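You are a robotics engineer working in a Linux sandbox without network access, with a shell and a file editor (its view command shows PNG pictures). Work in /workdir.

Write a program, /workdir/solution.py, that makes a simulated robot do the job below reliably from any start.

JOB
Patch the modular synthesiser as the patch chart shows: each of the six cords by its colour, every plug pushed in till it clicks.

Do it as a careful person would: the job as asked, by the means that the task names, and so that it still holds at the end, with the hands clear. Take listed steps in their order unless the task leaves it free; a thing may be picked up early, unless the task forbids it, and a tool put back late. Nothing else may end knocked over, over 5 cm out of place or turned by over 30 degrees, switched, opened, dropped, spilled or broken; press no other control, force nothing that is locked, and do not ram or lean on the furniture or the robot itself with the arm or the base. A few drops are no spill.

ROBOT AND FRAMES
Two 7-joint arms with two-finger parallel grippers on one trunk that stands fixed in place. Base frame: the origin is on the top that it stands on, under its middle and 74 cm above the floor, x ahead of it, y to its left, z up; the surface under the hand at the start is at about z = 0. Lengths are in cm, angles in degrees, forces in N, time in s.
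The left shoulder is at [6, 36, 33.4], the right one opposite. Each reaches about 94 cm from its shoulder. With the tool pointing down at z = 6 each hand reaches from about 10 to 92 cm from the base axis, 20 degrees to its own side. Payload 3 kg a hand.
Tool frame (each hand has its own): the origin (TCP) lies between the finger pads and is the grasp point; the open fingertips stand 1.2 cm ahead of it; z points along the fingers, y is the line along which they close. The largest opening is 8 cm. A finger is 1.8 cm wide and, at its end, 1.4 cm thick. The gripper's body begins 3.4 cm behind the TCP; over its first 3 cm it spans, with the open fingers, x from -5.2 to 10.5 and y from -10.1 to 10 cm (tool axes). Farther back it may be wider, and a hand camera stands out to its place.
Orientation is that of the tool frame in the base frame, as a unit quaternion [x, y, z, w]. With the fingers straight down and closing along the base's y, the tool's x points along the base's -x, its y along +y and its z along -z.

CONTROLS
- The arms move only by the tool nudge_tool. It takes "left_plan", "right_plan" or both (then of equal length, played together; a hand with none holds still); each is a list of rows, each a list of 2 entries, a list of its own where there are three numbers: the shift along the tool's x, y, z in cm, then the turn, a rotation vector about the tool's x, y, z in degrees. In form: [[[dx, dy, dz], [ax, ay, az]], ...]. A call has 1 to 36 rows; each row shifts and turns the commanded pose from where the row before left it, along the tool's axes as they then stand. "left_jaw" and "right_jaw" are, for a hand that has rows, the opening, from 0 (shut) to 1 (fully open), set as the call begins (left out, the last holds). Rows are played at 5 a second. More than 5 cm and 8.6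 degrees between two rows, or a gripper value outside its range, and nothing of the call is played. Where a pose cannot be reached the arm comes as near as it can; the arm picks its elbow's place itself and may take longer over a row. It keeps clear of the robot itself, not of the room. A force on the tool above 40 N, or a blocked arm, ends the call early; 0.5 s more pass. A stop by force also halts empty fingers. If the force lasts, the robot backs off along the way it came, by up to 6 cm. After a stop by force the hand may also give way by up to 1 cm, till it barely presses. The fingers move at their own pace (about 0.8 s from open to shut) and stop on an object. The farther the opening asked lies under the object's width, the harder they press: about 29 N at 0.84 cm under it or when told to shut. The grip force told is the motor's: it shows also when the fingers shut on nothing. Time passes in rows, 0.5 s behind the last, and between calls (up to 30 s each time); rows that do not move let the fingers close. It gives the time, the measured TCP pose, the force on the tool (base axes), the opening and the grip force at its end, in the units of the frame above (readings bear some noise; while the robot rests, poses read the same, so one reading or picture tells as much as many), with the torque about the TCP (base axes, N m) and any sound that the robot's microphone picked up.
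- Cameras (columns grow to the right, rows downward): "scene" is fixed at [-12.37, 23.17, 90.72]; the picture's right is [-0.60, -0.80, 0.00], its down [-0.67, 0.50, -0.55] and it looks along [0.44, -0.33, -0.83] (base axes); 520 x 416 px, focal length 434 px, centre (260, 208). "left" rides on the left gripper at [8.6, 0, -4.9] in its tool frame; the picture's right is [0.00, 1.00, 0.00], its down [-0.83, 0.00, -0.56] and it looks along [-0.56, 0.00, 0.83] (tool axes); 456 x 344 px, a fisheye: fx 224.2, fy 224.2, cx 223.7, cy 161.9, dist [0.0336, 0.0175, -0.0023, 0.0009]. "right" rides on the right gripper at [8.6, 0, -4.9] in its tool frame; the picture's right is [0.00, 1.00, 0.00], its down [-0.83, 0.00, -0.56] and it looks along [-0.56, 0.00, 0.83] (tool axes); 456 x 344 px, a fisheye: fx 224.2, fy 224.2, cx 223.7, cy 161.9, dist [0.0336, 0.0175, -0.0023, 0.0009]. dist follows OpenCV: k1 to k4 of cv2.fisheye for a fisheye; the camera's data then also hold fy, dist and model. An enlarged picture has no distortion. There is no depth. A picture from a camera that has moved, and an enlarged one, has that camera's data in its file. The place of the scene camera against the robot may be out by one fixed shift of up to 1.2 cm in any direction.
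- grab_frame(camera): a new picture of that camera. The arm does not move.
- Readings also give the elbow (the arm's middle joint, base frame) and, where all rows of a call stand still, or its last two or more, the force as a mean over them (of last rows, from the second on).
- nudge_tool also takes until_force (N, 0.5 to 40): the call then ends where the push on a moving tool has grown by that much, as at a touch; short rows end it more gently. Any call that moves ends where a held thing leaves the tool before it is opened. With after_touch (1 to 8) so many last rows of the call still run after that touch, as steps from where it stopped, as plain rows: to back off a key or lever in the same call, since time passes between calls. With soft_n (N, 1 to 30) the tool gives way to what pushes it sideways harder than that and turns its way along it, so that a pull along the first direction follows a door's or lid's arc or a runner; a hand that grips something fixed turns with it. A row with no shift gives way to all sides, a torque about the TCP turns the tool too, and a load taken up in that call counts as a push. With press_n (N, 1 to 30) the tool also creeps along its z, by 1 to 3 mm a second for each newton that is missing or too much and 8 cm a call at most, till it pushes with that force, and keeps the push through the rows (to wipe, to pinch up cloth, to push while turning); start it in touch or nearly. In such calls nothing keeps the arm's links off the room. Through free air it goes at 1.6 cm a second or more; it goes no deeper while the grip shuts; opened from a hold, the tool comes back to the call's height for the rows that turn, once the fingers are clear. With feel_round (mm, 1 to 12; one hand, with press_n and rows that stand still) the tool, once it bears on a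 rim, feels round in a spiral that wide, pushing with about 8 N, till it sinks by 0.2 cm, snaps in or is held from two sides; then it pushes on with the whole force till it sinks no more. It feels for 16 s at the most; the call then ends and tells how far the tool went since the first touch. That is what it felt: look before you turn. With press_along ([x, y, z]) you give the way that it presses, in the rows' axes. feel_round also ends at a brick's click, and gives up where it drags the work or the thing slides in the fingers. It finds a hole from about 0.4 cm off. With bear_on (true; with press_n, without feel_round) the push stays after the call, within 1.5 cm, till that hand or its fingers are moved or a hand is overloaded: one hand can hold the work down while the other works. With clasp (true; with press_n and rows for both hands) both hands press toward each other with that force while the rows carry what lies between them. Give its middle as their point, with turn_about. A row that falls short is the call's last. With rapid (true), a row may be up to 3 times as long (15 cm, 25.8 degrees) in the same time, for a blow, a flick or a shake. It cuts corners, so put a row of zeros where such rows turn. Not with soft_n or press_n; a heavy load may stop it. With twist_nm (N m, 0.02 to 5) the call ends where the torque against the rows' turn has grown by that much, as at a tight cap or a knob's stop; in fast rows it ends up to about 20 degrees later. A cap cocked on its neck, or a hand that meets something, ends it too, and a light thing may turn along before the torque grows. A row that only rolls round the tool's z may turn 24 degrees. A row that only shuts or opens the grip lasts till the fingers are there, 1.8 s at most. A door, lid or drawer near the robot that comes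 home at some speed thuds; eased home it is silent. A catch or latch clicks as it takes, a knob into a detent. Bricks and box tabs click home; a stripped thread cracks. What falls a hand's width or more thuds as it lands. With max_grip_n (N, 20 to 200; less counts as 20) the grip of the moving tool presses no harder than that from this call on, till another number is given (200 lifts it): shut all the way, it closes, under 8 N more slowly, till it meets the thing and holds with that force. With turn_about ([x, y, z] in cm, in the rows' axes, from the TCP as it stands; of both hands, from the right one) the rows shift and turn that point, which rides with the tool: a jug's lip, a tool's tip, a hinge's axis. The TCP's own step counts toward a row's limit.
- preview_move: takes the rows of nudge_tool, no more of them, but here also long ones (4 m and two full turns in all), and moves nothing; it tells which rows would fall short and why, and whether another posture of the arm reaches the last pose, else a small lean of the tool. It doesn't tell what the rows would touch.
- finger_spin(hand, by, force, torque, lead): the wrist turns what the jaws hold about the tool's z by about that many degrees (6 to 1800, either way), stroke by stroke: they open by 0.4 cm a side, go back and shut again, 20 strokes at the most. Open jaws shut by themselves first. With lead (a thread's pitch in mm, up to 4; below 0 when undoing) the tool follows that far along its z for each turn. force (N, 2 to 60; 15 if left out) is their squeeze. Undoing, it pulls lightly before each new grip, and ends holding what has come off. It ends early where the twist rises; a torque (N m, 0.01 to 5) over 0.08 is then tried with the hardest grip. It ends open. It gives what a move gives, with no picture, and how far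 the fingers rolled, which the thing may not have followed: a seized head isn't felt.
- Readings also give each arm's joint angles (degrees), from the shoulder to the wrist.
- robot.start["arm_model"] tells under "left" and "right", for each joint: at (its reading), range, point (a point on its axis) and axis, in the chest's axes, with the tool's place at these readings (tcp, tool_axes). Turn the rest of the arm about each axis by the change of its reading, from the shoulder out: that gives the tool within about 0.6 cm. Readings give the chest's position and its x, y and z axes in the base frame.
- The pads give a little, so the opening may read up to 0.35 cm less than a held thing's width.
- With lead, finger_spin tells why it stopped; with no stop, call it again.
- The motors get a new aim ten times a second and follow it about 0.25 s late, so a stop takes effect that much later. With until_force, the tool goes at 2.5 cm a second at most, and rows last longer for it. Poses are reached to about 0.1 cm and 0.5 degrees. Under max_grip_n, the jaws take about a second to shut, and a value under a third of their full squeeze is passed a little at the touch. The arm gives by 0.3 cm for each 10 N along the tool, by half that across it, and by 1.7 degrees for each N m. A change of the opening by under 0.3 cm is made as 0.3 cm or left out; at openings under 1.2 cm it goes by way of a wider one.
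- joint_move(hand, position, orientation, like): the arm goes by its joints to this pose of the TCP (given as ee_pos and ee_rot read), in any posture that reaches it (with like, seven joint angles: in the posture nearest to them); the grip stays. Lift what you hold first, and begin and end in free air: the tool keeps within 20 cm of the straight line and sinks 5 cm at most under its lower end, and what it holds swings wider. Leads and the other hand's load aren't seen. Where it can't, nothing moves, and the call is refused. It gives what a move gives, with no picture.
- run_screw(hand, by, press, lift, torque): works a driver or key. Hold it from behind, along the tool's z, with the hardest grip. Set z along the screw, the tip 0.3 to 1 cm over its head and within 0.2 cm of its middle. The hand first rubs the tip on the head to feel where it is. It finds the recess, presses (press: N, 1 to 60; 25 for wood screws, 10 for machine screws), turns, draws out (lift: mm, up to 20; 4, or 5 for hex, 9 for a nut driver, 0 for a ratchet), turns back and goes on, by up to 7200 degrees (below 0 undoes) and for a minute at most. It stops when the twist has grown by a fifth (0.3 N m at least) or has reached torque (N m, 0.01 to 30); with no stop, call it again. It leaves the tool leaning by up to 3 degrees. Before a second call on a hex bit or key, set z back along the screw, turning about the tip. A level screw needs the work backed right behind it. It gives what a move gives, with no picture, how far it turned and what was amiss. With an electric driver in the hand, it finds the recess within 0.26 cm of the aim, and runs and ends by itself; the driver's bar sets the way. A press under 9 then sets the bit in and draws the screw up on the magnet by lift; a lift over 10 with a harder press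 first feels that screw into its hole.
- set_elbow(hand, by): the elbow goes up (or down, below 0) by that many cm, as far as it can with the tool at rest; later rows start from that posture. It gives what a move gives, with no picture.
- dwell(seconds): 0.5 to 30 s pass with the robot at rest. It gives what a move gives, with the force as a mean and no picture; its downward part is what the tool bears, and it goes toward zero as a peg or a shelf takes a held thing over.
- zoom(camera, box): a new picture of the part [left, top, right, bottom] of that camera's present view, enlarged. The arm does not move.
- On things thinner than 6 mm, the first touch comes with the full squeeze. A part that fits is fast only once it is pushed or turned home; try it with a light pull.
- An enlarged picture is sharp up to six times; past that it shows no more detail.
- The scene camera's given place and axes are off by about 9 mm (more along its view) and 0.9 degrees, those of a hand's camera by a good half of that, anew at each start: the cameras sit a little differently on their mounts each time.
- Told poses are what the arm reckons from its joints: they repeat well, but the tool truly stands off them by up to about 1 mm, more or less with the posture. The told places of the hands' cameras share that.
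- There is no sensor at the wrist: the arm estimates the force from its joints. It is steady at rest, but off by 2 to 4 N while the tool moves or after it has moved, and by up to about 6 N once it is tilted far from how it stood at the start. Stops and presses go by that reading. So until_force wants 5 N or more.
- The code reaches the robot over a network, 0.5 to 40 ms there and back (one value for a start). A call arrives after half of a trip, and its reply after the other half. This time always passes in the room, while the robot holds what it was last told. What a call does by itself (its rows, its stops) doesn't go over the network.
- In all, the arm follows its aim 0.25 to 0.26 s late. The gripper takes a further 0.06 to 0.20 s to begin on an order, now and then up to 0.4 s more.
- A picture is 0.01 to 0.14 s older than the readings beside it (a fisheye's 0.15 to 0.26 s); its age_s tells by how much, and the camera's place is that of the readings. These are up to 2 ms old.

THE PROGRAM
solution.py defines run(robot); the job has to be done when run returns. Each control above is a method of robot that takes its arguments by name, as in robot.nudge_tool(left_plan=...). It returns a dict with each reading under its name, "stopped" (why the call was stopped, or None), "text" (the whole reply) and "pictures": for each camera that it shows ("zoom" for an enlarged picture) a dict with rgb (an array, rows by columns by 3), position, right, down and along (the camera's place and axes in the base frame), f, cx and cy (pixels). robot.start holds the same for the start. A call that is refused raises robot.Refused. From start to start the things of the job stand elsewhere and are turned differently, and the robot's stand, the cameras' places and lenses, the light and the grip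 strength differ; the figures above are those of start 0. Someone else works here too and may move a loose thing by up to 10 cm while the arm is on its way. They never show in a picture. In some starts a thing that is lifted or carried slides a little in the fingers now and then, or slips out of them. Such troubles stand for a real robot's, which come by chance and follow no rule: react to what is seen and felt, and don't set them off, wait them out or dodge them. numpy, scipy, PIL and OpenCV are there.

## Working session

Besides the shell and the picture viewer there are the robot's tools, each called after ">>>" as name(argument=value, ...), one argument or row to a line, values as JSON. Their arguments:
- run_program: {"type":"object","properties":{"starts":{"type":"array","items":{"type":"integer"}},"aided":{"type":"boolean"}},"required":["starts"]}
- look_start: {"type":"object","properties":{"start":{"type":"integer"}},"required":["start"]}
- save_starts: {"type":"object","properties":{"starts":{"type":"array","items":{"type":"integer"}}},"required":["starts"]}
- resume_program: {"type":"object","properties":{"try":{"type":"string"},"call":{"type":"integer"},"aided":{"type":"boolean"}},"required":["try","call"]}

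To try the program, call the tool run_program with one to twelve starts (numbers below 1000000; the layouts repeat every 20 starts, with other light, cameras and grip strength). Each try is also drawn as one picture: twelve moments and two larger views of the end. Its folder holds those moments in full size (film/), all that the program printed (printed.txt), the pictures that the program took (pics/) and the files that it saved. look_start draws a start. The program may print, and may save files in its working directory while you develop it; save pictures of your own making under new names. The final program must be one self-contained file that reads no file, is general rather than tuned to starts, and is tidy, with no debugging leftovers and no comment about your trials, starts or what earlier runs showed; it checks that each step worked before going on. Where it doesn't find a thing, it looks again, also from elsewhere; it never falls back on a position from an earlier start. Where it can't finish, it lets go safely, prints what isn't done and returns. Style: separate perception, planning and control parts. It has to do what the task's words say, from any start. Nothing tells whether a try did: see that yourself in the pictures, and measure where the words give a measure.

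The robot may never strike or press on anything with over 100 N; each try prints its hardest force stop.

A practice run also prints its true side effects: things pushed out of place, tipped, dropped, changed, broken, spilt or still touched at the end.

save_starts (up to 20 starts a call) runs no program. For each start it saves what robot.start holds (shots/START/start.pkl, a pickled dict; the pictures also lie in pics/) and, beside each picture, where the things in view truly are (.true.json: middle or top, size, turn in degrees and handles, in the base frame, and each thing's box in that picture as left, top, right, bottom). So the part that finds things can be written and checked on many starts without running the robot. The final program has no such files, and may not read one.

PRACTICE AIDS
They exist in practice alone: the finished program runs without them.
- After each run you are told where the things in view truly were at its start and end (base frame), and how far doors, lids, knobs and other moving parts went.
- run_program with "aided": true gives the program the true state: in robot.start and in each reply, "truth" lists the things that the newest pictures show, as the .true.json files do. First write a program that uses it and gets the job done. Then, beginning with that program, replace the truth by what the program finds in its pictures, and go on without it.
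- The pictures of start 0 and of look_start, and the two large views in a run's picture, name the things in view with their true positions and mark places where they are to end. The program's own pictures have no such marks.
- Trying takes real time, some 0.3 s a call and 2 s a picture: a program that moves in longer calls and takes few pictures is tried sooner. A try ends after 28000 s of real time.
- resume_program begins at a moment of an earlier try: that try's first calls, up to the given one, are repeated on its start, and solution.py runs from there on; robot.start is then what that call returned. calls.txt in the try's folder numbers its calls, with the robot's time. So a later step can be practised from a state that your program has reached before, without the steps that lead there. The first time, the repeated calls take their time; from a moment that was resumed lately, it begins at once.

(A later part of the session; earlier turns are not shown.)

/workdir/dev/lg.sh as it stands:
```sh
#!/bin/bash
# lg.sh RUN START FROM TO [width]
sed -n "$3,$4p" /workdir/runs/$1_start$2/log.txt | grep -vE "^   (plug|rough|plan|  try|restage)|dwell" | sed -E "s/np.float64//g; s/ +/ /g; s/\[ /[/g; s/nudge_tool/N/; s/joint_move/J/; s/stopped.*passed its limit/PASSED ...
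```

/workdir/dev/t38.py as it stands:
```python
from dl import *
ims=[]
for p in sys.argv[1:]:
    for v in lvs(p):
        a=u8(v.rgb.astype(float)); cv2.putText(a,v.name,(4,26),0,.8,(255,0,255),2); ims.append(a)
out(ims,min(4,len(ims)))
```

```bash
cd /workdir
dev/lg.sh 040 188 440 560 220; ls runs/040_start188 | sed -n 30,110p | tr '\n' ' '
```

```text
 measured orange right change [-0.11 -0.01 0.08] [-0.33 -2.41 0. ] 0.74 
 offered [-0.1 -0.01 0.07] 1.2
 t=612.1 N left p [37.52 -38.47 22.23] F [0.8 -1.1 -2.2] w 4.53 q [48 50 12 79 96 61 49] 
 t=613.9 N left p [36.03 -41.08 22.14] F [-0.3 0.3 -1.2] w 4.53 q [52 53 11 74 97 59 51] 
 t=615.4 N left p [36.04 -41.07 22.18] F [-0.9 -1.3 -1.9] w 1.1 q [52 53 11 74 97 60 51] 
 t=616.7 N right p [35.05 -43.28 22.74] F [0.8 -0.1 0.9] w 2.98 q [-22 -26 3 160 12 62 -87] 
 t=618.5 N right p [35.05 -47.75 29.96] F [-0.2 1. -1.2] w 2.98 q [-25 -30 -1 151 7 75 -90] 
 t=620.2 N left p [36.06 -41.18 22.06] F [-1.6 -3.1 -1.7] w 1.1 q [50 54 13 74 96 58 92] 
 shot v065_held_right
 t=624.3 N left p [36.1 -41.06 22.1 ] F [-0.5 -2.5 -1.7] w 1.1 q [52 53 10 74 98 60 8] 
 shot v066_held_right
 shot v067_held_left
 fit [0.07 -0.01 -0.27 -0.21 -1.45 0.01 0.16 -0.03] good 0.77 90 sd [0.01 0.01 0.01 0.25 0.68]
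 measured orange left change [0.07 -0.01 -0.27] [-0.21 -1.45 -0. ] 0.77 
 held [-0.03 -0.01 2.05] [-0.21 -1.57 -0. ]
 t=627.5 N left p [36.06 -41.11 22.1 ] F [-1. -3.6 -1.6] w 1.1 q [51 54 12 74 96 59 51] 
 t=630.4 J right p [32.4 -28.99 62.61] F [0.2 -0.9 -1.2] w 2.98 q [14 -45 0 115 0 105 0] 
 t=634.0 J left p [32.37 -28.85 16. ] F [-0.1 -0.6 -1.5] w 1.1 q [67 37 1 90 -1 53 8] 
 t=634.8 N left p [32.37 -28.86 16.02] F [-0.1 0.2 -1.7] w 1.1 q [67 37 1 91 0 52 8] 
 t=635.7 N left p [32.35 -28.91 13.06] F [2. -0.7 -0.1] w 1.1 q [67 41 1 88 -1 52 8] 
 t=637.7 N left p [32.39 -28.89 9.45] F [1.6 -0.5 2.4] w 1.1 q [67 44 1 88 -1 49 8] 
 shot v068_aim_left
 holes [0.00, -0.01, 0.04] {'FILTER OUT': 0.02, 'FILTER INPUT': 0.02, 'AMPLIFIER LEVEL': 0.01}
 t=639.5 N left p [32.41 -28.91 9.11] F [1.1 -0.9 2. ] w 1.1 q [66 45 2 88 -1 49 8] 
 t=642.1 N left p [32.37 -28.91 7.99] F [-0.6 1. 5.5] w 1.1 q [66 46 2 88 -1 48 8] 
 peck 0.89 [-0.02 -0.01] [-0.6 1. 5.5]
 t=644.0 N left p [32.37 -28.92 7.73] F [-0.7 1. 13.3] w 1.1 q [66 46 2 88 -1 47 8] 
 t=645.9 N left p [32.4 -28.94 7.35] F [0.2 0. 17.6] w 1.1 q [66 47 2 88 0 48 8] ['heard: snap']
 push True [0.2 0. 17.6] [0.01 -0.04 0.25]
 t=647.9 N left p [32.38 -28.91 7.34] F [2.3 -2. 4.1] w 1.1 q [66 47 2 87 0 48 8] 
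 t=649.2 N left p [32.37 -28.84 7.14] F [1.3 0.4 2.2] w 1.9 q [66 47 2 87 0 48 8] 
 t=650.5 N left p [32.33 -28.85 7.18] F [0.5 0.1 1. ] w 1.15 q [66 47 2 87 0 48 8] 
 t=652.5 N left p [32.32 -28.88 7.1 ] F [1. -0.4 17.5] w 1.15 q [66 47 2 88 -1 48 8] 
 t=654.4 N left p [32.32 -28.88 7.1 ] F [1.2 -2.5 3.8] w 1.15 q [66 47 2 87 -1 48 8] 
 t=655.8 N left p [32.28 -28.82 6.97] F [2.6 -1.7 3.3] w 1.86 q [66 47 2 87 -1 49 8] 
 t=657.1 N left p [32.28 -28.86 8.99] F [1.3 -1.6 -2.3] w 1.86 q [67 44 2 90 -1 46 9] 
 t=657.9 N left p [32.46 -28.87 9.1 ] F [0. -0.9 -0.9] w 1.86 q [66 44 2 90 -2 46 8] 
 t=659.4 N left p [32.44 -28.92 9.21] F [0.8 -0.5 1.3] w 0.61 q [66 44 2 90 -2 46 8] 
 GAUGE left False 0.31 0.61
 t=660.8 N left p [32.43 -28.92 9.11] F [1. -0.9 0.3] w 1.9 q [66 44 2 90 -2 46 8] 
 RESULT orange FILTER OUT left True 660.8
 t=668.1 N left p [32.32 -28.88 26.02] F [0.2 -1.6 -1.8] w 1.9 q [65 31 3 86 -2 64 9] 
 t=671.5 J left p [46.4 37.94 62.64] F [-0.2 0.3 -2.5] w 1.9 q [1 -24 -3 100 -1 100 -4] 
 t=673.0 J left p [32.41 42.97 62.55] F [2.2 -1.9 0. ] w 1.9 q [-15 -45 0 115 0 105 0] 
real 1178.55
 t=675.4 J right p [18.53 4.96 30.97] F [0.5 -0.2 -0.2] w 2.98 q [35 -23 28 145 43 61 69] 
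 shot v069_spot_right
 known {'red': ([([10.2, 4.1], -83), ([14.2, 4.5], -83)], 26, 339, 75), 'yellow': ([([24.2, 2.7], -90), ([20.2, 2.5], -90)], 25, 358, 97), 'blue': ([([43.3, 11.3], -90), ([39.3, 11.3], -90)], 32, 317, 65), 'green': ([], 
RESTAGE red 676.5
 t=684.7 J right p [32.36 -29.05 62.62] F [-0.1 0.8 -0.3] w 2.98 q [15 -45 0 115 0 105 0] 
 t=687.8 J left p [17.04 3.97 16. ] F [-0.9 -1.4 -0.4] w 1.9 q [39 -4 24 150 21 61 -22] 
 t=689.0 N left p [16.99 3.96 7.73] F [-0.6 0.6 0. ] w 1.9 q [39 11 24 150 18 46 -21] 
 shot v070_pick_left
 t=691.9 N left p [15.39 4.67 4.61] F [0.8 -0.3 0.1] w 5.7 q [45 15 20 152 20 40 20] 
 shot v071_pick_left
 fit [-0.13 0.04 -0.21 -0.49 -2.35 0. 0. 0. ] good 0.82 138 sd [0.03 0.01 0.01 0.22 0.79]
 pick red left [14.11 4.67 0.47] pitch -2.4 rise -0.0 share 0.82 vs planned [-0.07 0.2 -0.13] 
 t=694.5 N left p [14.62 5.37 3.17] F [-0.4 -0.3 0.5] w 5.7 q [48 17 18 153 22 37 18] 
 t=696.1 N left p [13.78 5.68 1.68] F [0.4 -0.8 1.2] w 5.7 q [48 20 19 153 22 34 18] 
 t=697.6 N left p [13.82 5.7 1.77] F [0.7 -0.8 1.9] w 1.06 q [48 20 19 153 22 34 18] 
 t=711.6 N left p [14.81 -3.36 33.03] F [-0.4 -0.2 -3.2] w 1.06 q [47 -12 20 130 22 86 32] 
 t=716.3 N left p [13.94 -6.25 43.08] F [0.2 -1.1 -2.8] w 1.06 q [47 -11 21 114 22 100 38] 
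 t=718.7 J left p [45.25 18.18 45.37] F [1.5 0. -1.7] w 1.06 q [20 -20 0 121 8 85 13] 
 t=721.9 J left p [26.55 41.99 42.98] F [-0.1 -3.1 -1.2] w 1.06 q [8 -57 1 151 -24 103 -59] 
 t=732.2 N left p [35.87 22.15 5.6 ] F [-2.2 -0.4 -1.9] w 1.06 q [16 14 13 150 -28 46 -10] 
 t=734.3 N left p [35.75 22.11 1.86] F [0.7 -0.9 1.3] w 1.06 q [18 21 11 148 -33 42 -6] 
 t=736.0 N left p [35.74 22.08 1.77] F [0.3 -1.8 -0.4] w 7.04 q [18 21 11 148 -33 42 -6] ['heard: thud']
 t=746.3 N left p [35.7 22.08 25.95] F [-1.5 -1.5 -1. ] w 7.04 q [18 -18 15 147 -12 76 -28] 
 shot v072_left_left
 hooked? [0. 0.] 7.04
 t=748.7 J left p [38.98 15.97 32.53] F [1.2 -1.1 -0.7] w 7.04 q [30 -16 7 135 -11 81 -38] 
 shot v073_spot_left
 known {'red': ([], 0, 0, 0), 'yellow': ([([20.3, 2.1], -90), ([24.2, 2.7], -90)], 31, 433, 82), 'blue': ([([43.1, 11.3], -90), ([39.2, 12.2], -98)], 27, 314, 75), 'green': ([], 1, 22, 0), 'orange': ([], 3, 0, 0), 'purpl
 t=752.3 J left p [37.47 7.38 32.21] F [0.3 -1. -0.5] w 7.04 q [45 -12 5 133 -20 75 -47] 
 shot v074_spot_left
 known {'red': ([], 0, 0, 0), 'yellow': ([([20.4, 2.5], -90), ([24.2, 2.7], -90)], 31, 383, 71), 'blue': ([([43.2, 11.5], -90), ([39.0, 12.1], -98)], 28, 328, 78), 'green': ([], 1, 22, 0), 'orange': ([], 3, 0, 0), 'purpl
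 t=755.4 J left p [40.19 20. 32.05] F [1.6 -1.9 -3.9] w 7.04 q [30 -17 0 137 -9 80 -24] 
 t=756.5 J left p [34.74 31.81 32.62] F [0.8 -2.3 -0.8] w 7.04 q [14 -32 -6 148 -2 86 -6] 
 shot v075_spot_left
 known {'red': ([], 0, 0, 0), 'yellow': ([([20.4, 2.5], -90), ([24.2, 2.7], -90)], 33, 380, 71), 'blue': ([([39.0, 12.1], -98), ([43.2, 11.5], -90)], 24, 318, 81), 'green': ([], 1, 22, 0), 'orange': ([], 3, 0, 0), 'purpl
 t=760.6 J right p [25.71 9.35 30.93] F [-0.2 0.7 0.2] w 2.98 q [46 -6 12 130 31 62 72] 
 shot v076_spot_right
 known {'red': ([], 0, 0, 0), 'yellow': ([([24.2, 2.5], -90), ([20.2, 2.3], -90)], 33, 361, 90), 'blue': ([([39.0, 12.1], -98), ([43.2, 11.5], -90)], 24, 318, 81), 'green': ([], 1, 22, 0), 'orange': ([], 0, 0, 0), 'purpl
 t=764.6 J right p [52.46 -22.36 31.32] F [-0.4 0.5 0.3] w 2.98 q [20 -3 -11 124 21 72 56] 
 shot v077_spot_right
 known {'red': ([], 0, 0, 0), 'yellow': ([([24.2, 2.5], -90), ([20.2, 2.3], -90)], 33, 361, 90), 'blue': ([([39.0, 12.1], -98), ([43.2, 11.5], -90)], 24, 318, 81), 'green': ([], 1, 19, 0), 'orange': ([], 0, 0, 0), 'purpl
 t=767.7 J left p [36.82 10.04 33.11] F [-0.6 -0.1 1.1] w 7.04 q [32 -15 4 133 11 79 19] 
 t=769.6 J left p [19.29 -15.46 32.66] F [2.6 1. -2. ] w 7.04 q [60 -1 9 121 24 65 70] 
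 shot v078_spot_left
 known {'red': ([], 0, 0, 0), 'yellow': ([([24.4, 1.9], -90), ([20.2, 4.6], 98)], 33, 275, 38), 'blue': ([([39.0, 12.1], -98), ([43.2, 11.5], -90)], 24, 318, 81), 'green': ([], 1, 19, 0), 'orange': ([], 0, 0, 0), 'purple
 t=774.7 J right p [49.01 -41.51 29.82] F [0.6 1.6 -0.6] w 2.98 q [16 -2 -15 125 -19 84 -29] 
 shot v079_spot_right
v023_tail_left.pkl v024_offer_left.pkl v025_offer_left.pkl v026_offer_right.pkl v027_held_right.pkl v028_held_right.pkl v029_held_left.pkl v030_aim_left.pkl v031_spot_right.pkl v032_pick_right.pkl v033_pick_right.pkl v034_offer_left.pkl v035_offer_left.pkl v036_offer_right.pkl v037_held_right.pkl v038_held_right.pkl v039_held_left.pkl v040_aim_left.pkl v041_spot_right.pkl v042_pick_right.pkl v043_pick_right.pkl v044_spot_right.pkl v045_pick_right.pkl v046_pick_right.pkl v047_left_right.pkl v048_spot_right.pkl v049_pick_right.pkl v050_pick_right.pkl v051_tail_left.pkl v052_offer_left.pkl v053_offer_left.pkl v054_offer_right.pkl v055_held_right.pkl v056_held_right.pkl v057_held_left.pkl v058_aim_left.pkl v059_spot_right.pkl v060_pick_right.pkl v061_pick_right.pkl v062_offer_left.pkl v063_offer_left.pkl v064_offer_right.pkl v065_held_right.pkl v066_held_right.pkl v067_held_left.pkl v068_aim_left.pkl v069_spot_right.pkl v070_pick_left.pkl v071_pick_left.pkl v072_left_left.pkl v073_spot_left.pkl v074_spot_left.pkl v075_spot_left.pkl v076_spot_right.pkl v077_spot_right.pkl v078_spot_left.pkl v079_spot_right.pkl v080_spot_right.pkl v081_spot_right.pkl v082_spot_left.pkl v083_spot_left.pkl v084_spot_left.pkl v085_spot_left.pkl v086_spot_right.pkl v087_spot_right.pkl v088_spot_right.pkl v089_spot_right.pkl v090_spot_right.pkl v091_spot_left.pkl v092_spot_left.pkl v093_spot_left.pkl v094_spot_right.pkl v095_spot_right.pkl v096_spot_right.pkl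 v097_spot_right.pkl v098_spot_right.pkl v099_spot_right.pkl v100_spot_left.pkl v101_pick_right.pkl v102_pick_right.pkl v103_left_right.pkl 
```

View /workdir/runs/040_start188/film.png

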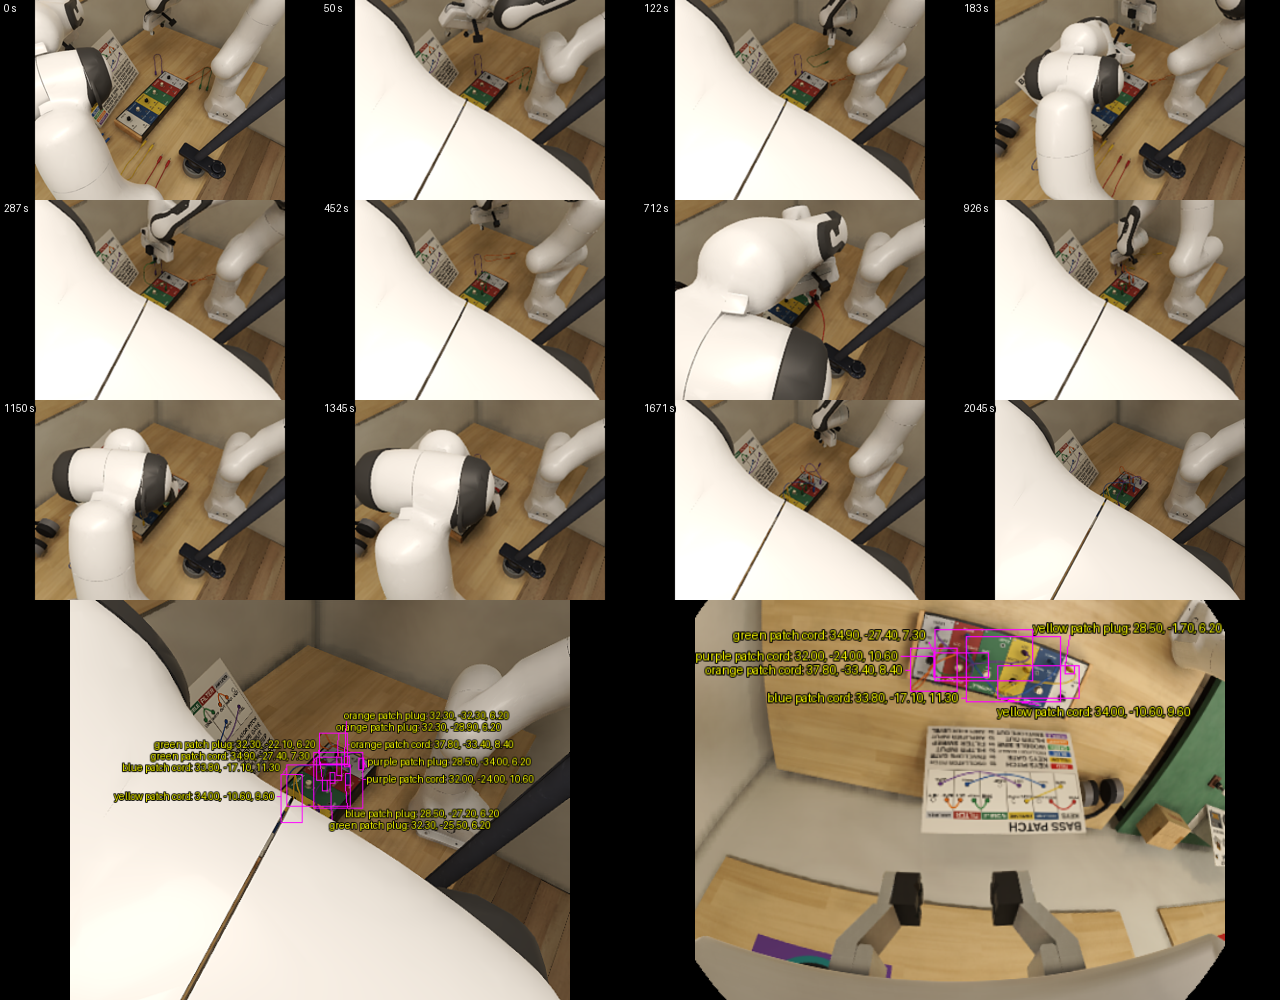

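```bash
cd /workdir; cat dev/src/50_task.py | sed -n 1,420p
```

```text
def in_tool(view, tool):
    """A view with its camera given in a tool's frame."""
    return view.placed(inverse(tool) @ view.pose)


class Job:
    """Leads the robot through the job and keeps what is known of it."""

    def __init__(self, robot):
        self.rig, self.motion = Rig(robot), Motion(robot.start)
        self.world, self.planner = self.motion.world, None
        self.troubles = (Mishap, robot.Refused, ValueError)
        self.panels, self.patch = {}, {}
        self.seated, self.hints, self.held, self.pulled, self.tugged = {}, {}, None, 0, set()
        self.seen, self.failures = dict.fromkeys(CORD_COLOURS, UNSEEN), {colour: [] for colour in CORD_COLOURS}

    # ---------------------------------------------------------------------------- getting about

    def follow(self, hand, joints, pose=None, rule=None):
        """Takes an arm to a posture by a free way; False if none is found."""
        rig = self.rig
        ways = (self.motion.route(hand, rig.joints(hand), joints, rig.width(hand), rig.postures(), rule) for _ in range(3))
        way = next(filter(None, ways), None)
        if way is None:
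            log('   NOWAY', hand, rig.joints(hand).tolist(), joints.round(1).tolist(), rig.joints(OTHER[hand]).tolist())  #DBG
            return False
        poses = self.motion.arms[hand].forward(np.array(way))[0]
        if pose is not None:
            poses[-1] = pose
        for pose, joints in zip(poses, way):
            self.swing(hand, pose, joints)
        return True

    def travel(self, hand, joints, pose=None, rule=None):
        """The same, but it has to arrive; the other arm makes room if need be, unless it holds something."""
        other_is_free = not self.held or self.held[0] == hand
        if not (self.follow(hand, joints, pose, rule)
                or other_is_free and self.follow(OTHER[hand], PARKED[OTHER[hand]]) and self.follow(hand, joints, pose, rule)):
            raise Mishap(f"no free way for the {hand} arm")

    def swing(self, hand, pose, joints, halvings=3):
        """A joint move; one that the robot refuses is halved, and its last bit is made on a straight line."""
        rig = self.rig
        if rig.swing(hand, pose, joints):
            return
        if not halvings:
            self.motion.shunned[hand].append(joints)
            return rig.move(hand, pose, step=2.0)
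        middle = (rig.joints(hand) + joints) / 2
        self.swing(hand, self.motion.arms[hand].forward(middle[None])[0][0], middle, halvings - 1)
        self.swing(hand, pose, joints, halvings - 1)

    def lift(self, hand, *targets):
        """Leads a hand gently up through targets; where a cord catches it, slips out sideways and goes on from there."""
        rig, top = self.rig, targets[-1]
        if not rig.go(hand, *targets, step=1.0, until_force=TUG):
            return
        caught, is_empty = rig.pose(hand), not self.held or self.held[0] != hand
        self.tugged |= {jack for jack in self.seated if length((self.planner.mouth(jack) - origin(caught))[:2]) < 8}
        for force, way in ((force, way) for force in (TUG, 2 * TUG) for way in self.motion.ways_out(caught)):
            log('   TUG', hand, origin(rig.pose(hand)), rig.force(hand), force, origin(inverse(way[0]) @ way[-1]).round())  #DBG
            opening = min(map(self.motion.widest, way)) if is_empty and way[0][2, 3] >= LOOP_HEIGHT else None
            rig.go(hand, way[0], step=1.0, until_force=TUG)
            rig.go(hand, way[-1], step=1.0, until_force=TUG, opening=opening)
            if not rig.go(hand, lifted(rig.pose(hand), top[2, 3]), top, step=1.0, until_force=force):
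                return
        raise Mishap(f"a cord holds the {hand} hand back")

    def rise(self, hand, height=OUT_OF_LOOPS):
        if self.rig.pose(hand)[2, 3] < height - 1:
            self.lift(hand, lifted(self.rig.pose(hand), height))

    def enter(self, chain, rule=None):
        self.travel(chain.hand, chain.joints[0], chain.poses[0], rule)

    def park(self, hand):
        if np.abs(self.rig.joints(hand) - PARKED[hand]).max() > 5:
            self.travel(hand, PARKED[hand])

    def viewpoint(self, hand, target, distance, direction=UP, spread=15):
        rig = self.rig
        return self.motion.viewpoint(hand, rig.mount(hand), np.asarray(target, float), distance, direction, spread, rig.postures())

    def watch(self, target, distance, direction=UP, spread=15):
        """Brings whichever camera can do it best to look at a target, and returns its hand."""
        for _ in range(2):
            chain = min((self.viewpoint(hand, target, distance, direction, spread) for hand in HANDS),
                        key=lambda chain: chain.cost)
            if chain.cost < 6:
                break
            for hand in HANDS:
                self.park(hand)
        if np.isinf(chain.cost):
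            raise Mishap("no camera can get there")
        self.enter(chain)
        return chain.hand

    # ---------------------------------------------------------------------------- the survey

    def survey(self):
        """Finds the synthesiser, the chart and the cords, and calibrates both cameras on the jacks."""
        rig, world = self.rig, self.world
        for hand in HANDS:
            rig.move(hand, lifted(rig.pose(hand), max(HANGING, rig.pose(hand)[2, 3])), step=4.5, opening=8)
        extents = [self.motion.arms[hand].spheres(rig.joints(hand)[None], 8) for hand in HANDS]
        left, right = (max(FENCE_LEAST, (abs(centres[0, :, 1]) + radii)[BELOW_ELBOW].max() + 1) for centres, radii in extents)
        world.fence(left, -right)
        world.put("unseen things", shift(40), (25, 90, 14))
        world.put("unseen chart", shift(68), (22, 90, 31))
        panel, chart = self.find_furniture()
        middle = origin(panel)[1]
        world.drop("unseen")
        world.fence(max(FENCE_LEAST, middle + FENCE_ASIDE), min(-FENCE_LEAST, middle - FENCE_ASIDE))
        self.put_synth(panel)
        self.put_chart(chart)
        for side in (1, -1):
            world.put(f"unseen corner {side}", panel @ shift(44, side * 61), (25, 25, 7))
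        zones = [(hand, carry(panel, (x, side * 30, -PANEL_HEIGHT))) for hand, side in zip(HANDS, (1, -1)) for x in (-16, 6)]
        views = [rig.look(hand, zone, ZONE_RADIUS, tag='spot') for hand, zone in zones]
        for hand in HANDS:
            self.park(OTHER[hand])
            self.calibrate(hand)
        self.put_synth(self.panels["left"])
        for (hand, zone), view in zip(zones, views):
            self.spot(rig.view(hand, view.picture), zone)
        self.read(chart)

    def find_furniture(self):
        rig, views, panel, chart = self.rig, [], None, None
        for x, y in ((28, 30), (34, 14), (24, 40)):
            for hand, side in zip(HANDS, (1, -1)):
                chain = self.viewpoint(hand, (x, side * y, 0), 52)
                if np.isfinite(chain.cost):
                    self.enter(chain)
            views += [rig.look(hand, tag='survey') for hand in HANDS]
            panel, chart = find_panel(views), find_chart(views)
            if panel is not None and chart is not None:
                return panel, chart
        raise Mishap("the synthesiser or its chart is not to be seen")

    def put_synth(self, panel):
        self.world.put("synth case", panel @ shift(z=-PANEL_HEIGHT / 2), CASE_HALF + (PANEL_HEIGHT / 2 + 0.3,))
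        self.world.put("synth knobs", panel @ shift(KNOB_ROW), (1.3, MODULE_MIDDLES[0] + 1.3, 1.9))
        self.planner = Planner(self.motion, panel)

    def put_chart(self, chart):
        self.world.put("chart", chart @ shift(CHART_HEIGHT / 2, 0, -3), (CHART_HEIGHT / 2, CHART_HALF_WIDTH, 3), 1.5)

    def calibrate(self, hand):
        """Looks at the jacks with the hand rolled and shifted, to learn how its camera really sits and tints."""
        rig, panel = self.rig, self.planner.panel
        for _ in range(3):
            y, yaw, side = self.motion.rng.uniform([-12, -180, -1], [12, 180, 1], (150, 3)).T
            base, aside = (panel @ shift(-2, y + sign * 6.5 * np.sign(side), 11) @ turn("z", yaw) @ DOWNWARD for sign in (1, -1))
            poses = [base @ turn("z", roll) for roll in (-75, 0, 75)] + [aside @ turn("z", 20)]
            chain = self.motion.best(hand, poses, abs(y + 6.5 * np.sign(side)) / 12, 8, rig.joints(hand))
            if np.isinf(chain.cost):
                continue
            self.enter(chain)
            views = []
            for pose in chain.poses:
                if views:
                    rig.move(hand, pose)
                views.append(rig.look(hand, origin(lifted(pose, PANEL_HEIGHT)), 12, tag='cal'))
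            found = calibrate(views, panel)
            if found:
                rig.corrections[hand], self.panels[hand] = rig.corrections[hand] @ found[0], found[1]
                rig.casts[hand] = colour_cast(views, found[1])
                log('cast', hand, rig.casts[hand])  #DBG
                return
        raise Mishap(f"the {hand} camera could not be calibrated")

    def read(self, chart):
        """Reads from the chart which jacks each cord joins."""
        for distance, aside in ((42, 0), (36, 0.35), (46, -0.35), (34, 0)):
            target = carry(chart, (17, 0, 0))
            hand = self.watch(target, distance, chart[:3, 2] + 0.3 * UP + aside * chart[:3, 1])
            view = self.rig.look(hand, target, 24, tag='chart')
            found = find_chart([view])
            if found is not None:
                chart = refine_chart(view, found)[0]
                self.patch = read_chart(view, chart) or {}
                if self.patch:
                    log('patch', self.patch)  #DBG
                    return self.put_chart(chart)
        raise Mishap("the chart could not be read")

    # ---------------------------------------------------------------------------- finding plugs

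    def table_points(self, middle, radius):
        """A raster of places round a point where a plug could lie."""
        span = np.arange(-radius, radius, 0.2)
        points = plane(shift(middle[0], middle[1], BARREL_RADIUS), span, span).reshape(-1, 3)
        return points[self.world.distance(points, ("table", "fence", "unseen")) > 0.5]

    def spot(self, view, middle):
        """Notes the plugs and cords that a view shows lying round a point."""
        points = self.table_points(middle, 1.2 * ZONE_RADIUS)

        def merged(found, known, apart):
            found = found[self.motion.in_sight(view.eye, origin(found), {})]
            kept = (length(origin(known) - middle) > 0.7 * ZONE_RADIUS) & (nearest(origin(known), origin(found)) > apart)
            return np.concatenate([found, known[kept]])

        for colour, known in self.seen.items():
            self.seen[colour] = Seen(*map(merged, look_for_cord(view, colour, points), known, (2.5, 1.5, 1.5, 1.5)))
        log('  known', {c: ([(origin(p)[:2].round(1).tolist(), round(float(heading(p[:3, 2])))) for p in s.plugs], len(s.pieces), len(s.marks), len(s.blobs)) for c, s in self.seen.items()})  #DBG

    def forget(self, colour, place):
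        """Drops what was seen of a cord, but for a place at which to look for it."""
        self.seen[colour], self.hints[colour] = UNSEEN, place * [1, 1, 0]

    def locate(self, colour):
        """Looks for a cord's plugs where it was last; failing that, along the cord or all over the table."""
        seen, zones = self.seen[colour], list(carry(self.planner.panel, [(x, y, -PANEL_HEIGHT) for x, y in SEARCH_ZONES]))
        places = [origin(poses).mean(0) for poses in (seen.plugs[:len(self.open_jacks(colour))], seen.pieces) if len(poses)]
        self.forget(colour, np.mean(places, 0) if places else self.hints.get(colour, zones[0]))
        zones = sorted(zones + [self.hints[colour]], key=lambda zone: length(zone - self.hints[colour]))
        followed = 0
        while zones and not len(self.seen[colour].plugs) and followed < 2:
            places = origin(self.seen[colour].pieces)
            if len(places):
                zone = places[length(places - places.mean(0)).argmax()] if followed else places.mean(0)
                followed += 1
            else:
                zone = zones.pop(0)
            try:
                self.spot(self.rig.look(self.watch(zone, 40), zone, ZONE_RADIUS, tag='spot'), zone)
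            except Mishap as mishap:
                self.report("Looking for the cord", mishap)

    def open_jacks(self, colour):
        return [jack for jack in self.patch.get(colour, (None, None)) if jack not in self.seated]

    def scene(self, colour):
        """What the planner has to know for one cord."""
        def gathered(part, colours):
            return origin(np.concatenate([getattr(self.seen[name], part) for name in colours] + [UNSEEN.marks]))

        jacks, seen, others = self.open_jacks(colour), self.seen[colour], set(CORD_COLOURS) - {colour}
        anchor = next((self.planner.anchor(jack) for jack in self.patch[colour] if jack in self.seated), None)
        return Scene(seen._replace(plugs=seen.plugs[:len(jacks)]), jacks, anchor, self.seated, gathered("marks", others),
                     gathered("marks", others & set(self.seated.values())), gathered("blobs", CORD_COLOURS),
                     self.failures[colour], self.rig.postures())

    # ---------------------------------------------------------------------------- picking up and laying down

    def sight(self, colour, hand, thing, grasp):
        """A close view of a plug or piece of cord, and where it lies by that view."""
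        is_cord = grasp.part == "cord"
        middle = carry(thing, (0, 0, 0 if is_cord else -BARREL_LENGTH / 2))
        view, points = self.rig.look(hand, middle, 5.5, tag='pick'), self.table_points(middle, 4)
        if is_cord:
            pieces = find_cord(view, tint(view, colour), points - (BARREL_RADIUS - CORD_RADIUS) * UP)
            found = [frame(origin(piece), way * piece[:3, 2], UP) for piece in pieces for way in (1, -1)]
        else:
            found = find_plugs(view, tint(view, colour), points)
        found = [pose for pose in found if length(origin(pose) - origin(thing)) < 2.5 and pose[:3, 2] @ thing[:3, 2] > 0.88]
        if not found and not is_cord:
            found = [levelled(plug, grasp) for plug in search_plug([view], colour, thing)]
            log('  searched', search_plug.last, found and origin(found[0]))  #DBG
        if not found:
            raise Mishap("it does not lie where it did")
        return view, min(found, key=lambda pose: length(origin(pose) - origin(thing)))

    def approach(self, colour, hand, grasp):
        """Looks at a thing sidelong and from close above; returns its pose, and the tool's for grasping it."""
        self.rig.note = dict(colour=colour, part=grasp.part, thing=grasp.thing)  #DBG
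        first, thing = self.sight(colour, hand, grasp.thing, grasp)
        above = thing @ grasp.hold @ shift(z=-3.5)
        if not self.motion.fits(above, grasp.opening, ("table",), 0.3):
            raise Mishap("there is no room for the hand where it lies")
        near_things = not self.motion.fits(above, grasp.opening, ("table",), -2.0)
        self.rig.move(hand, above, opening=grasp.opening, **(dict(until_force=15) if near_things else {}))
        second, thing = self.sight(colour, hand, thing, grasp)
        if grasp.part == "cord":
            return thing, thing @ grasp.hold
        plug, share = fit_lying_plug([first, second], colour, thing)
        if share < 0.4:
            raise Mishap("it does not look like a plug from close by")
        level = levelled(plug, grasp)
        tool = lifted(level, BARREL_RADIUS) @ grasp.hold
        rise = level[2, 3] - BARREL_RADIUS
        rise = max(rise * (rise > 0.2), 0.2 * cord_under_fingers(second, tool, grasp.opening))
        log('  pick', colour, hand, origin(plug), 'pitch', np.degrees(np.arcsin(plug[2, 2])).round(1), 'rise', round(rise, 2), 'share', round(share, 2), 'vs planned', origin(plug) - origin(grasp.thing), true_plug(self.rig, colour, plug))  #DBG
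        return plug, shift(z=rise) @ tool

    def pick(self, colour, grasp, chain):
        """Picks up a lying plug or cord; returns its pose in the tool frame."""
        rig, hand = self.rig, chain.hand
        self.forget(colour, origin(grasp.thing))
        self.failures[colour].append(origin(grasp.thing @ grasp.hold))
        self.park(OTHER[hand])
        self.enter(chain)
        rig.move(hand, chain.poses[1])
        thing, tool = self.approach(colour, hand, grasp)
        rig.move(hand, tool @ shift(z=-1.8), step=0.9)
        rig.go(hand, tool, step=0.4, until_force=12)
        if length(origin(rig.pose(hand)) - origin(tool)) > 0.25:
            raise Mishap("something is in the way of the fingers")
        rig.grip(hand, 0)
        if not (self.grips(hand, grasp.part) or grasp.part == "sleeve" and self.grips(hand, "barrel")):
            raise Mishap("the fingers closed on something else")
        self.held, grip = (hand, grasp), squared_up(inverse(rig.pose(hand)) @ thing)
        self.lift(hand, tool @ shift(z=-2), *chain.poses[3:])
        self.failures[colour].pop()
        return grip

    def lower(self, chain):
        """Lets a hanging cord come to rest, then lays it down along a chain, but for its last step."""
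        self.rig.call("dwell", seconds=3)
        self.rig.move(chain.hand, *chain.poses[1:-1], step=1.5)

    def lay(self, colour, staging, anchor):
        """Lays the held cord out where its plug can be taken."""
        rig, (hand, grasp), down = self.rig, self.held, staging.poses[-1]
        self.enter(staging, leash(origin(rig.pose(hand)), anchor))
        self.forget(colour, origin(staging.poses[0] if grasp.part == "cord" else down))
        if anchor is None:
            self.lower(staging)
        else:
            rig.move(hand, *staging.poses[1:-1], step=1.0, until_force=TUG)
        rig.go(hand, shift(z=0.15) @ down, step=0.6, until_force=12)
        self.leave(colour, hand)

    def leave(self, colour, hand):
        """Lets go of a cord on the table and rises; while it comes along on a finger, brings it down and tries again."""
        rig, down = self.rig, self.rig.pose(hand)
        for attempt in range(3):
            if attempt:
                log('HOOKED', colour, rig.state['time_s'])  #DBG
                rig.go(hand, shift(z=1) @ down, step=1.0, until_force=TUG, opening=0.5)
            self.let_go(hand, self.motion.widest(down))
            self.rise(hand)
            if not hangs_on_finger(rig.look(hand, tag='left'), rig.pose(hand), rig.width(hand), colour):
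                return
        raise Mishap(f"it hangs on the {hand} hand")

    def let_go(self, hand, opening):
        self.rig.grip(hand, opening)
        self.held = None

    def grips(self, hand, part):
        """Whether a hand's opening fits that part of a cord."""
        least, most = GRIPPED[part]
        return least <= self.rig.width(hand) <= most

    def check_hold(self, hand):
        if not self.grips(hand, "barrel"):
            raise Mishap(f"the {hand} hand has lost the barrel")

    # ---------------------------------------------------------------------------- from hand to hand

    def measure(self, colour, hand, views, grip, foreign=()):
        """The held plug's pose in the tool frame by views given in that frame, or as it was if they don't show it."""
        found, share = fit_plug(views, colour, grip, (0.2, 0.03, 0.35, 0.7, 7), self.rig.width(hand), foreign)
        log('  measured', colour, hand, 'change', origin(inverse(grip) @ found), rotation_vector(inverse(grip) @ found), round(share, 2), true_grip(self.rig, colour, hand, found))  #DBG
        return found if share > LEAST_SHARE else grip

    def loose_end(self, colour, hand, landing):
        """Looks for a cord's plug round the place where it was to come down; returns it in a list, None if out of sight."""
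        goal = carry(landing, (0, 0, -BARREL_LENGTH / 2))
        side = unit(self.motion.arms[hand].shoulder - goal)
        chains = (self.viewpoint(hand, goal, distance, UP + lean * side, 30) for distance, lean in ((38, 0), (48, 0.5), (60, 1)))
        chain = min(chains, key=lambda chain: chain.cost + squared(length(origin(chain.poses[0]) - goal) - 35, 20))
        log('   tail view', round(chain.cost, 1), goal, origin(chain.poses[0]))  #DBG
        if np.isinf(chain.cost):
            return None
        self.enter(chain)
        self.rig.note = dict(colour=colour, landing=landing)  #DBG
        view = self.rig.look(hand, goal, 15, tag='tail')
        return find_plugs(view, tint(view, colour), self.table_points(goal, 15))[:1]

    def land(self, colour, plan, scene, idle):
        """Lays down the loose end of the held cord, and anew while the other hand sees that it can't be taken there."""
        offer, taker, planner = plan.offer, plan.take.hand, self.planner
        self.forget(colour, origin(plan.landing))
        for leeway in (0, 2, 4):
            self.lower(offer)
            self.check_hold(offer.hand)
            ends = self.loose_end(colour, taker, plan.landing)
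            log('  tail', colour, 'planned', origin(plan.landing), heading(plan.landing[:3, 2]).round(), None if ends is None else (origin(ends), heading(ends[:, :3, 2]).round()), true_plug(self.rig, colour, plan.landing))  #DBG
            if ends is None:
                return
            if len(ends) and planner.will_do(ends[0], plan, scene, leeway + idle):
                return self.forget(colour, origin(ends[0]))
            self.park(taker)
            self.lift(offer.hand, *offer.poses[-3::-1])
            offer = planner.relaying(offer, origin(ends[0]) - origin(plan.landing) if len(ends) else planner.short(plan.landing))
            log('RELAY', colour, origin(offer.poses[0]) - origin(plan.offer.poses[0]), self.rig.state['time_s'])  #DBG
            self.rig.move(offer.hand, offer.poses[0], step=1.5)
        if idle < 3:
            raise Mishap("its loose end does not come to lie well")
        self.lower(offer)

    def hand_over(self, colour, plan, grip):
        """Passes the plug to the other hand; returns its pose in that hand's frame."""
        rig, giver, taker = self.rig, plan.offer.hand, plan.take.hand
        self.check_hold(giver)
        rig.grip(taker, TAKE_OPENING)
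        self.enter(plan.take)
        tool = rig.pose(giver)
        middle = carry(tool @ grip, (0, 0, -1))
        rig.note = dict(colour=colour, holder=giver, grip=grip)  #DBG
        views = [in_tool(rig.look(taker, middle, 3, tag='offer'), tool)]
        rig.move(taker, plan.take.poses[1])
        views += [in_tool(rig.look(hand, middle, 3, tag='offer'), tool) for hand in (taker, giver)]
        self.check_hold(giver)
        grip = self.measure(colour, giver, views, grip, (0, 1))
        slide, pitch = origin(plan.grasp.hold @ grip)[2], rotation_vector(GIVE @ grip)[1]
        log('  offered', origin(GIVE @ grip), round(pitch, 1))  #DBG
        if abs(slide) > 0.65 or not -34 < pitch < 24:
            raise Mishap("the plug sits badly in the fingers")
        aim = grip @ shift(z=-PAD_MIDDLE) @ turn("y", np.clip(pitch, -8, 14) - pitch) @ shift(z=PAD_MIDDLE - slide)
        line_up, take = (tool @ aim @ plan.grasp.hold @ inverse(plan.offer.poses[-2]) @ pose for pose in plan.take.poses[2:4])
        rig.move(taker, between(*plan.take.poses[:2], 0.5), line_up, step=1.5)
        # Fingers that close on those of the giver try again a little farther back.
        for take in take @ shift(z=np.array([0, -0.17, -0.34])):
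```

```bash
cd /workdir/dev; python3 t38.py '040_start188/v069*' '040_start188/v070*' '040_start188/v071*' '040_start188/v072*' '040_start188/v073*' '040_start188/v075*'; ls ../runs/040_start188/film; cat ../runs/040_start188/printed.txt | tail -20 | cut -c1-300
```

```text
00_0s.png
01_50s.png
02_122s.png
03_183s.png
04_287s.png
05_452s.png
06_712s.png
07_926s.png
08_1150s.png
09_1345s.png
10_1671s.png
11_2045s.png
Not patched: red
```

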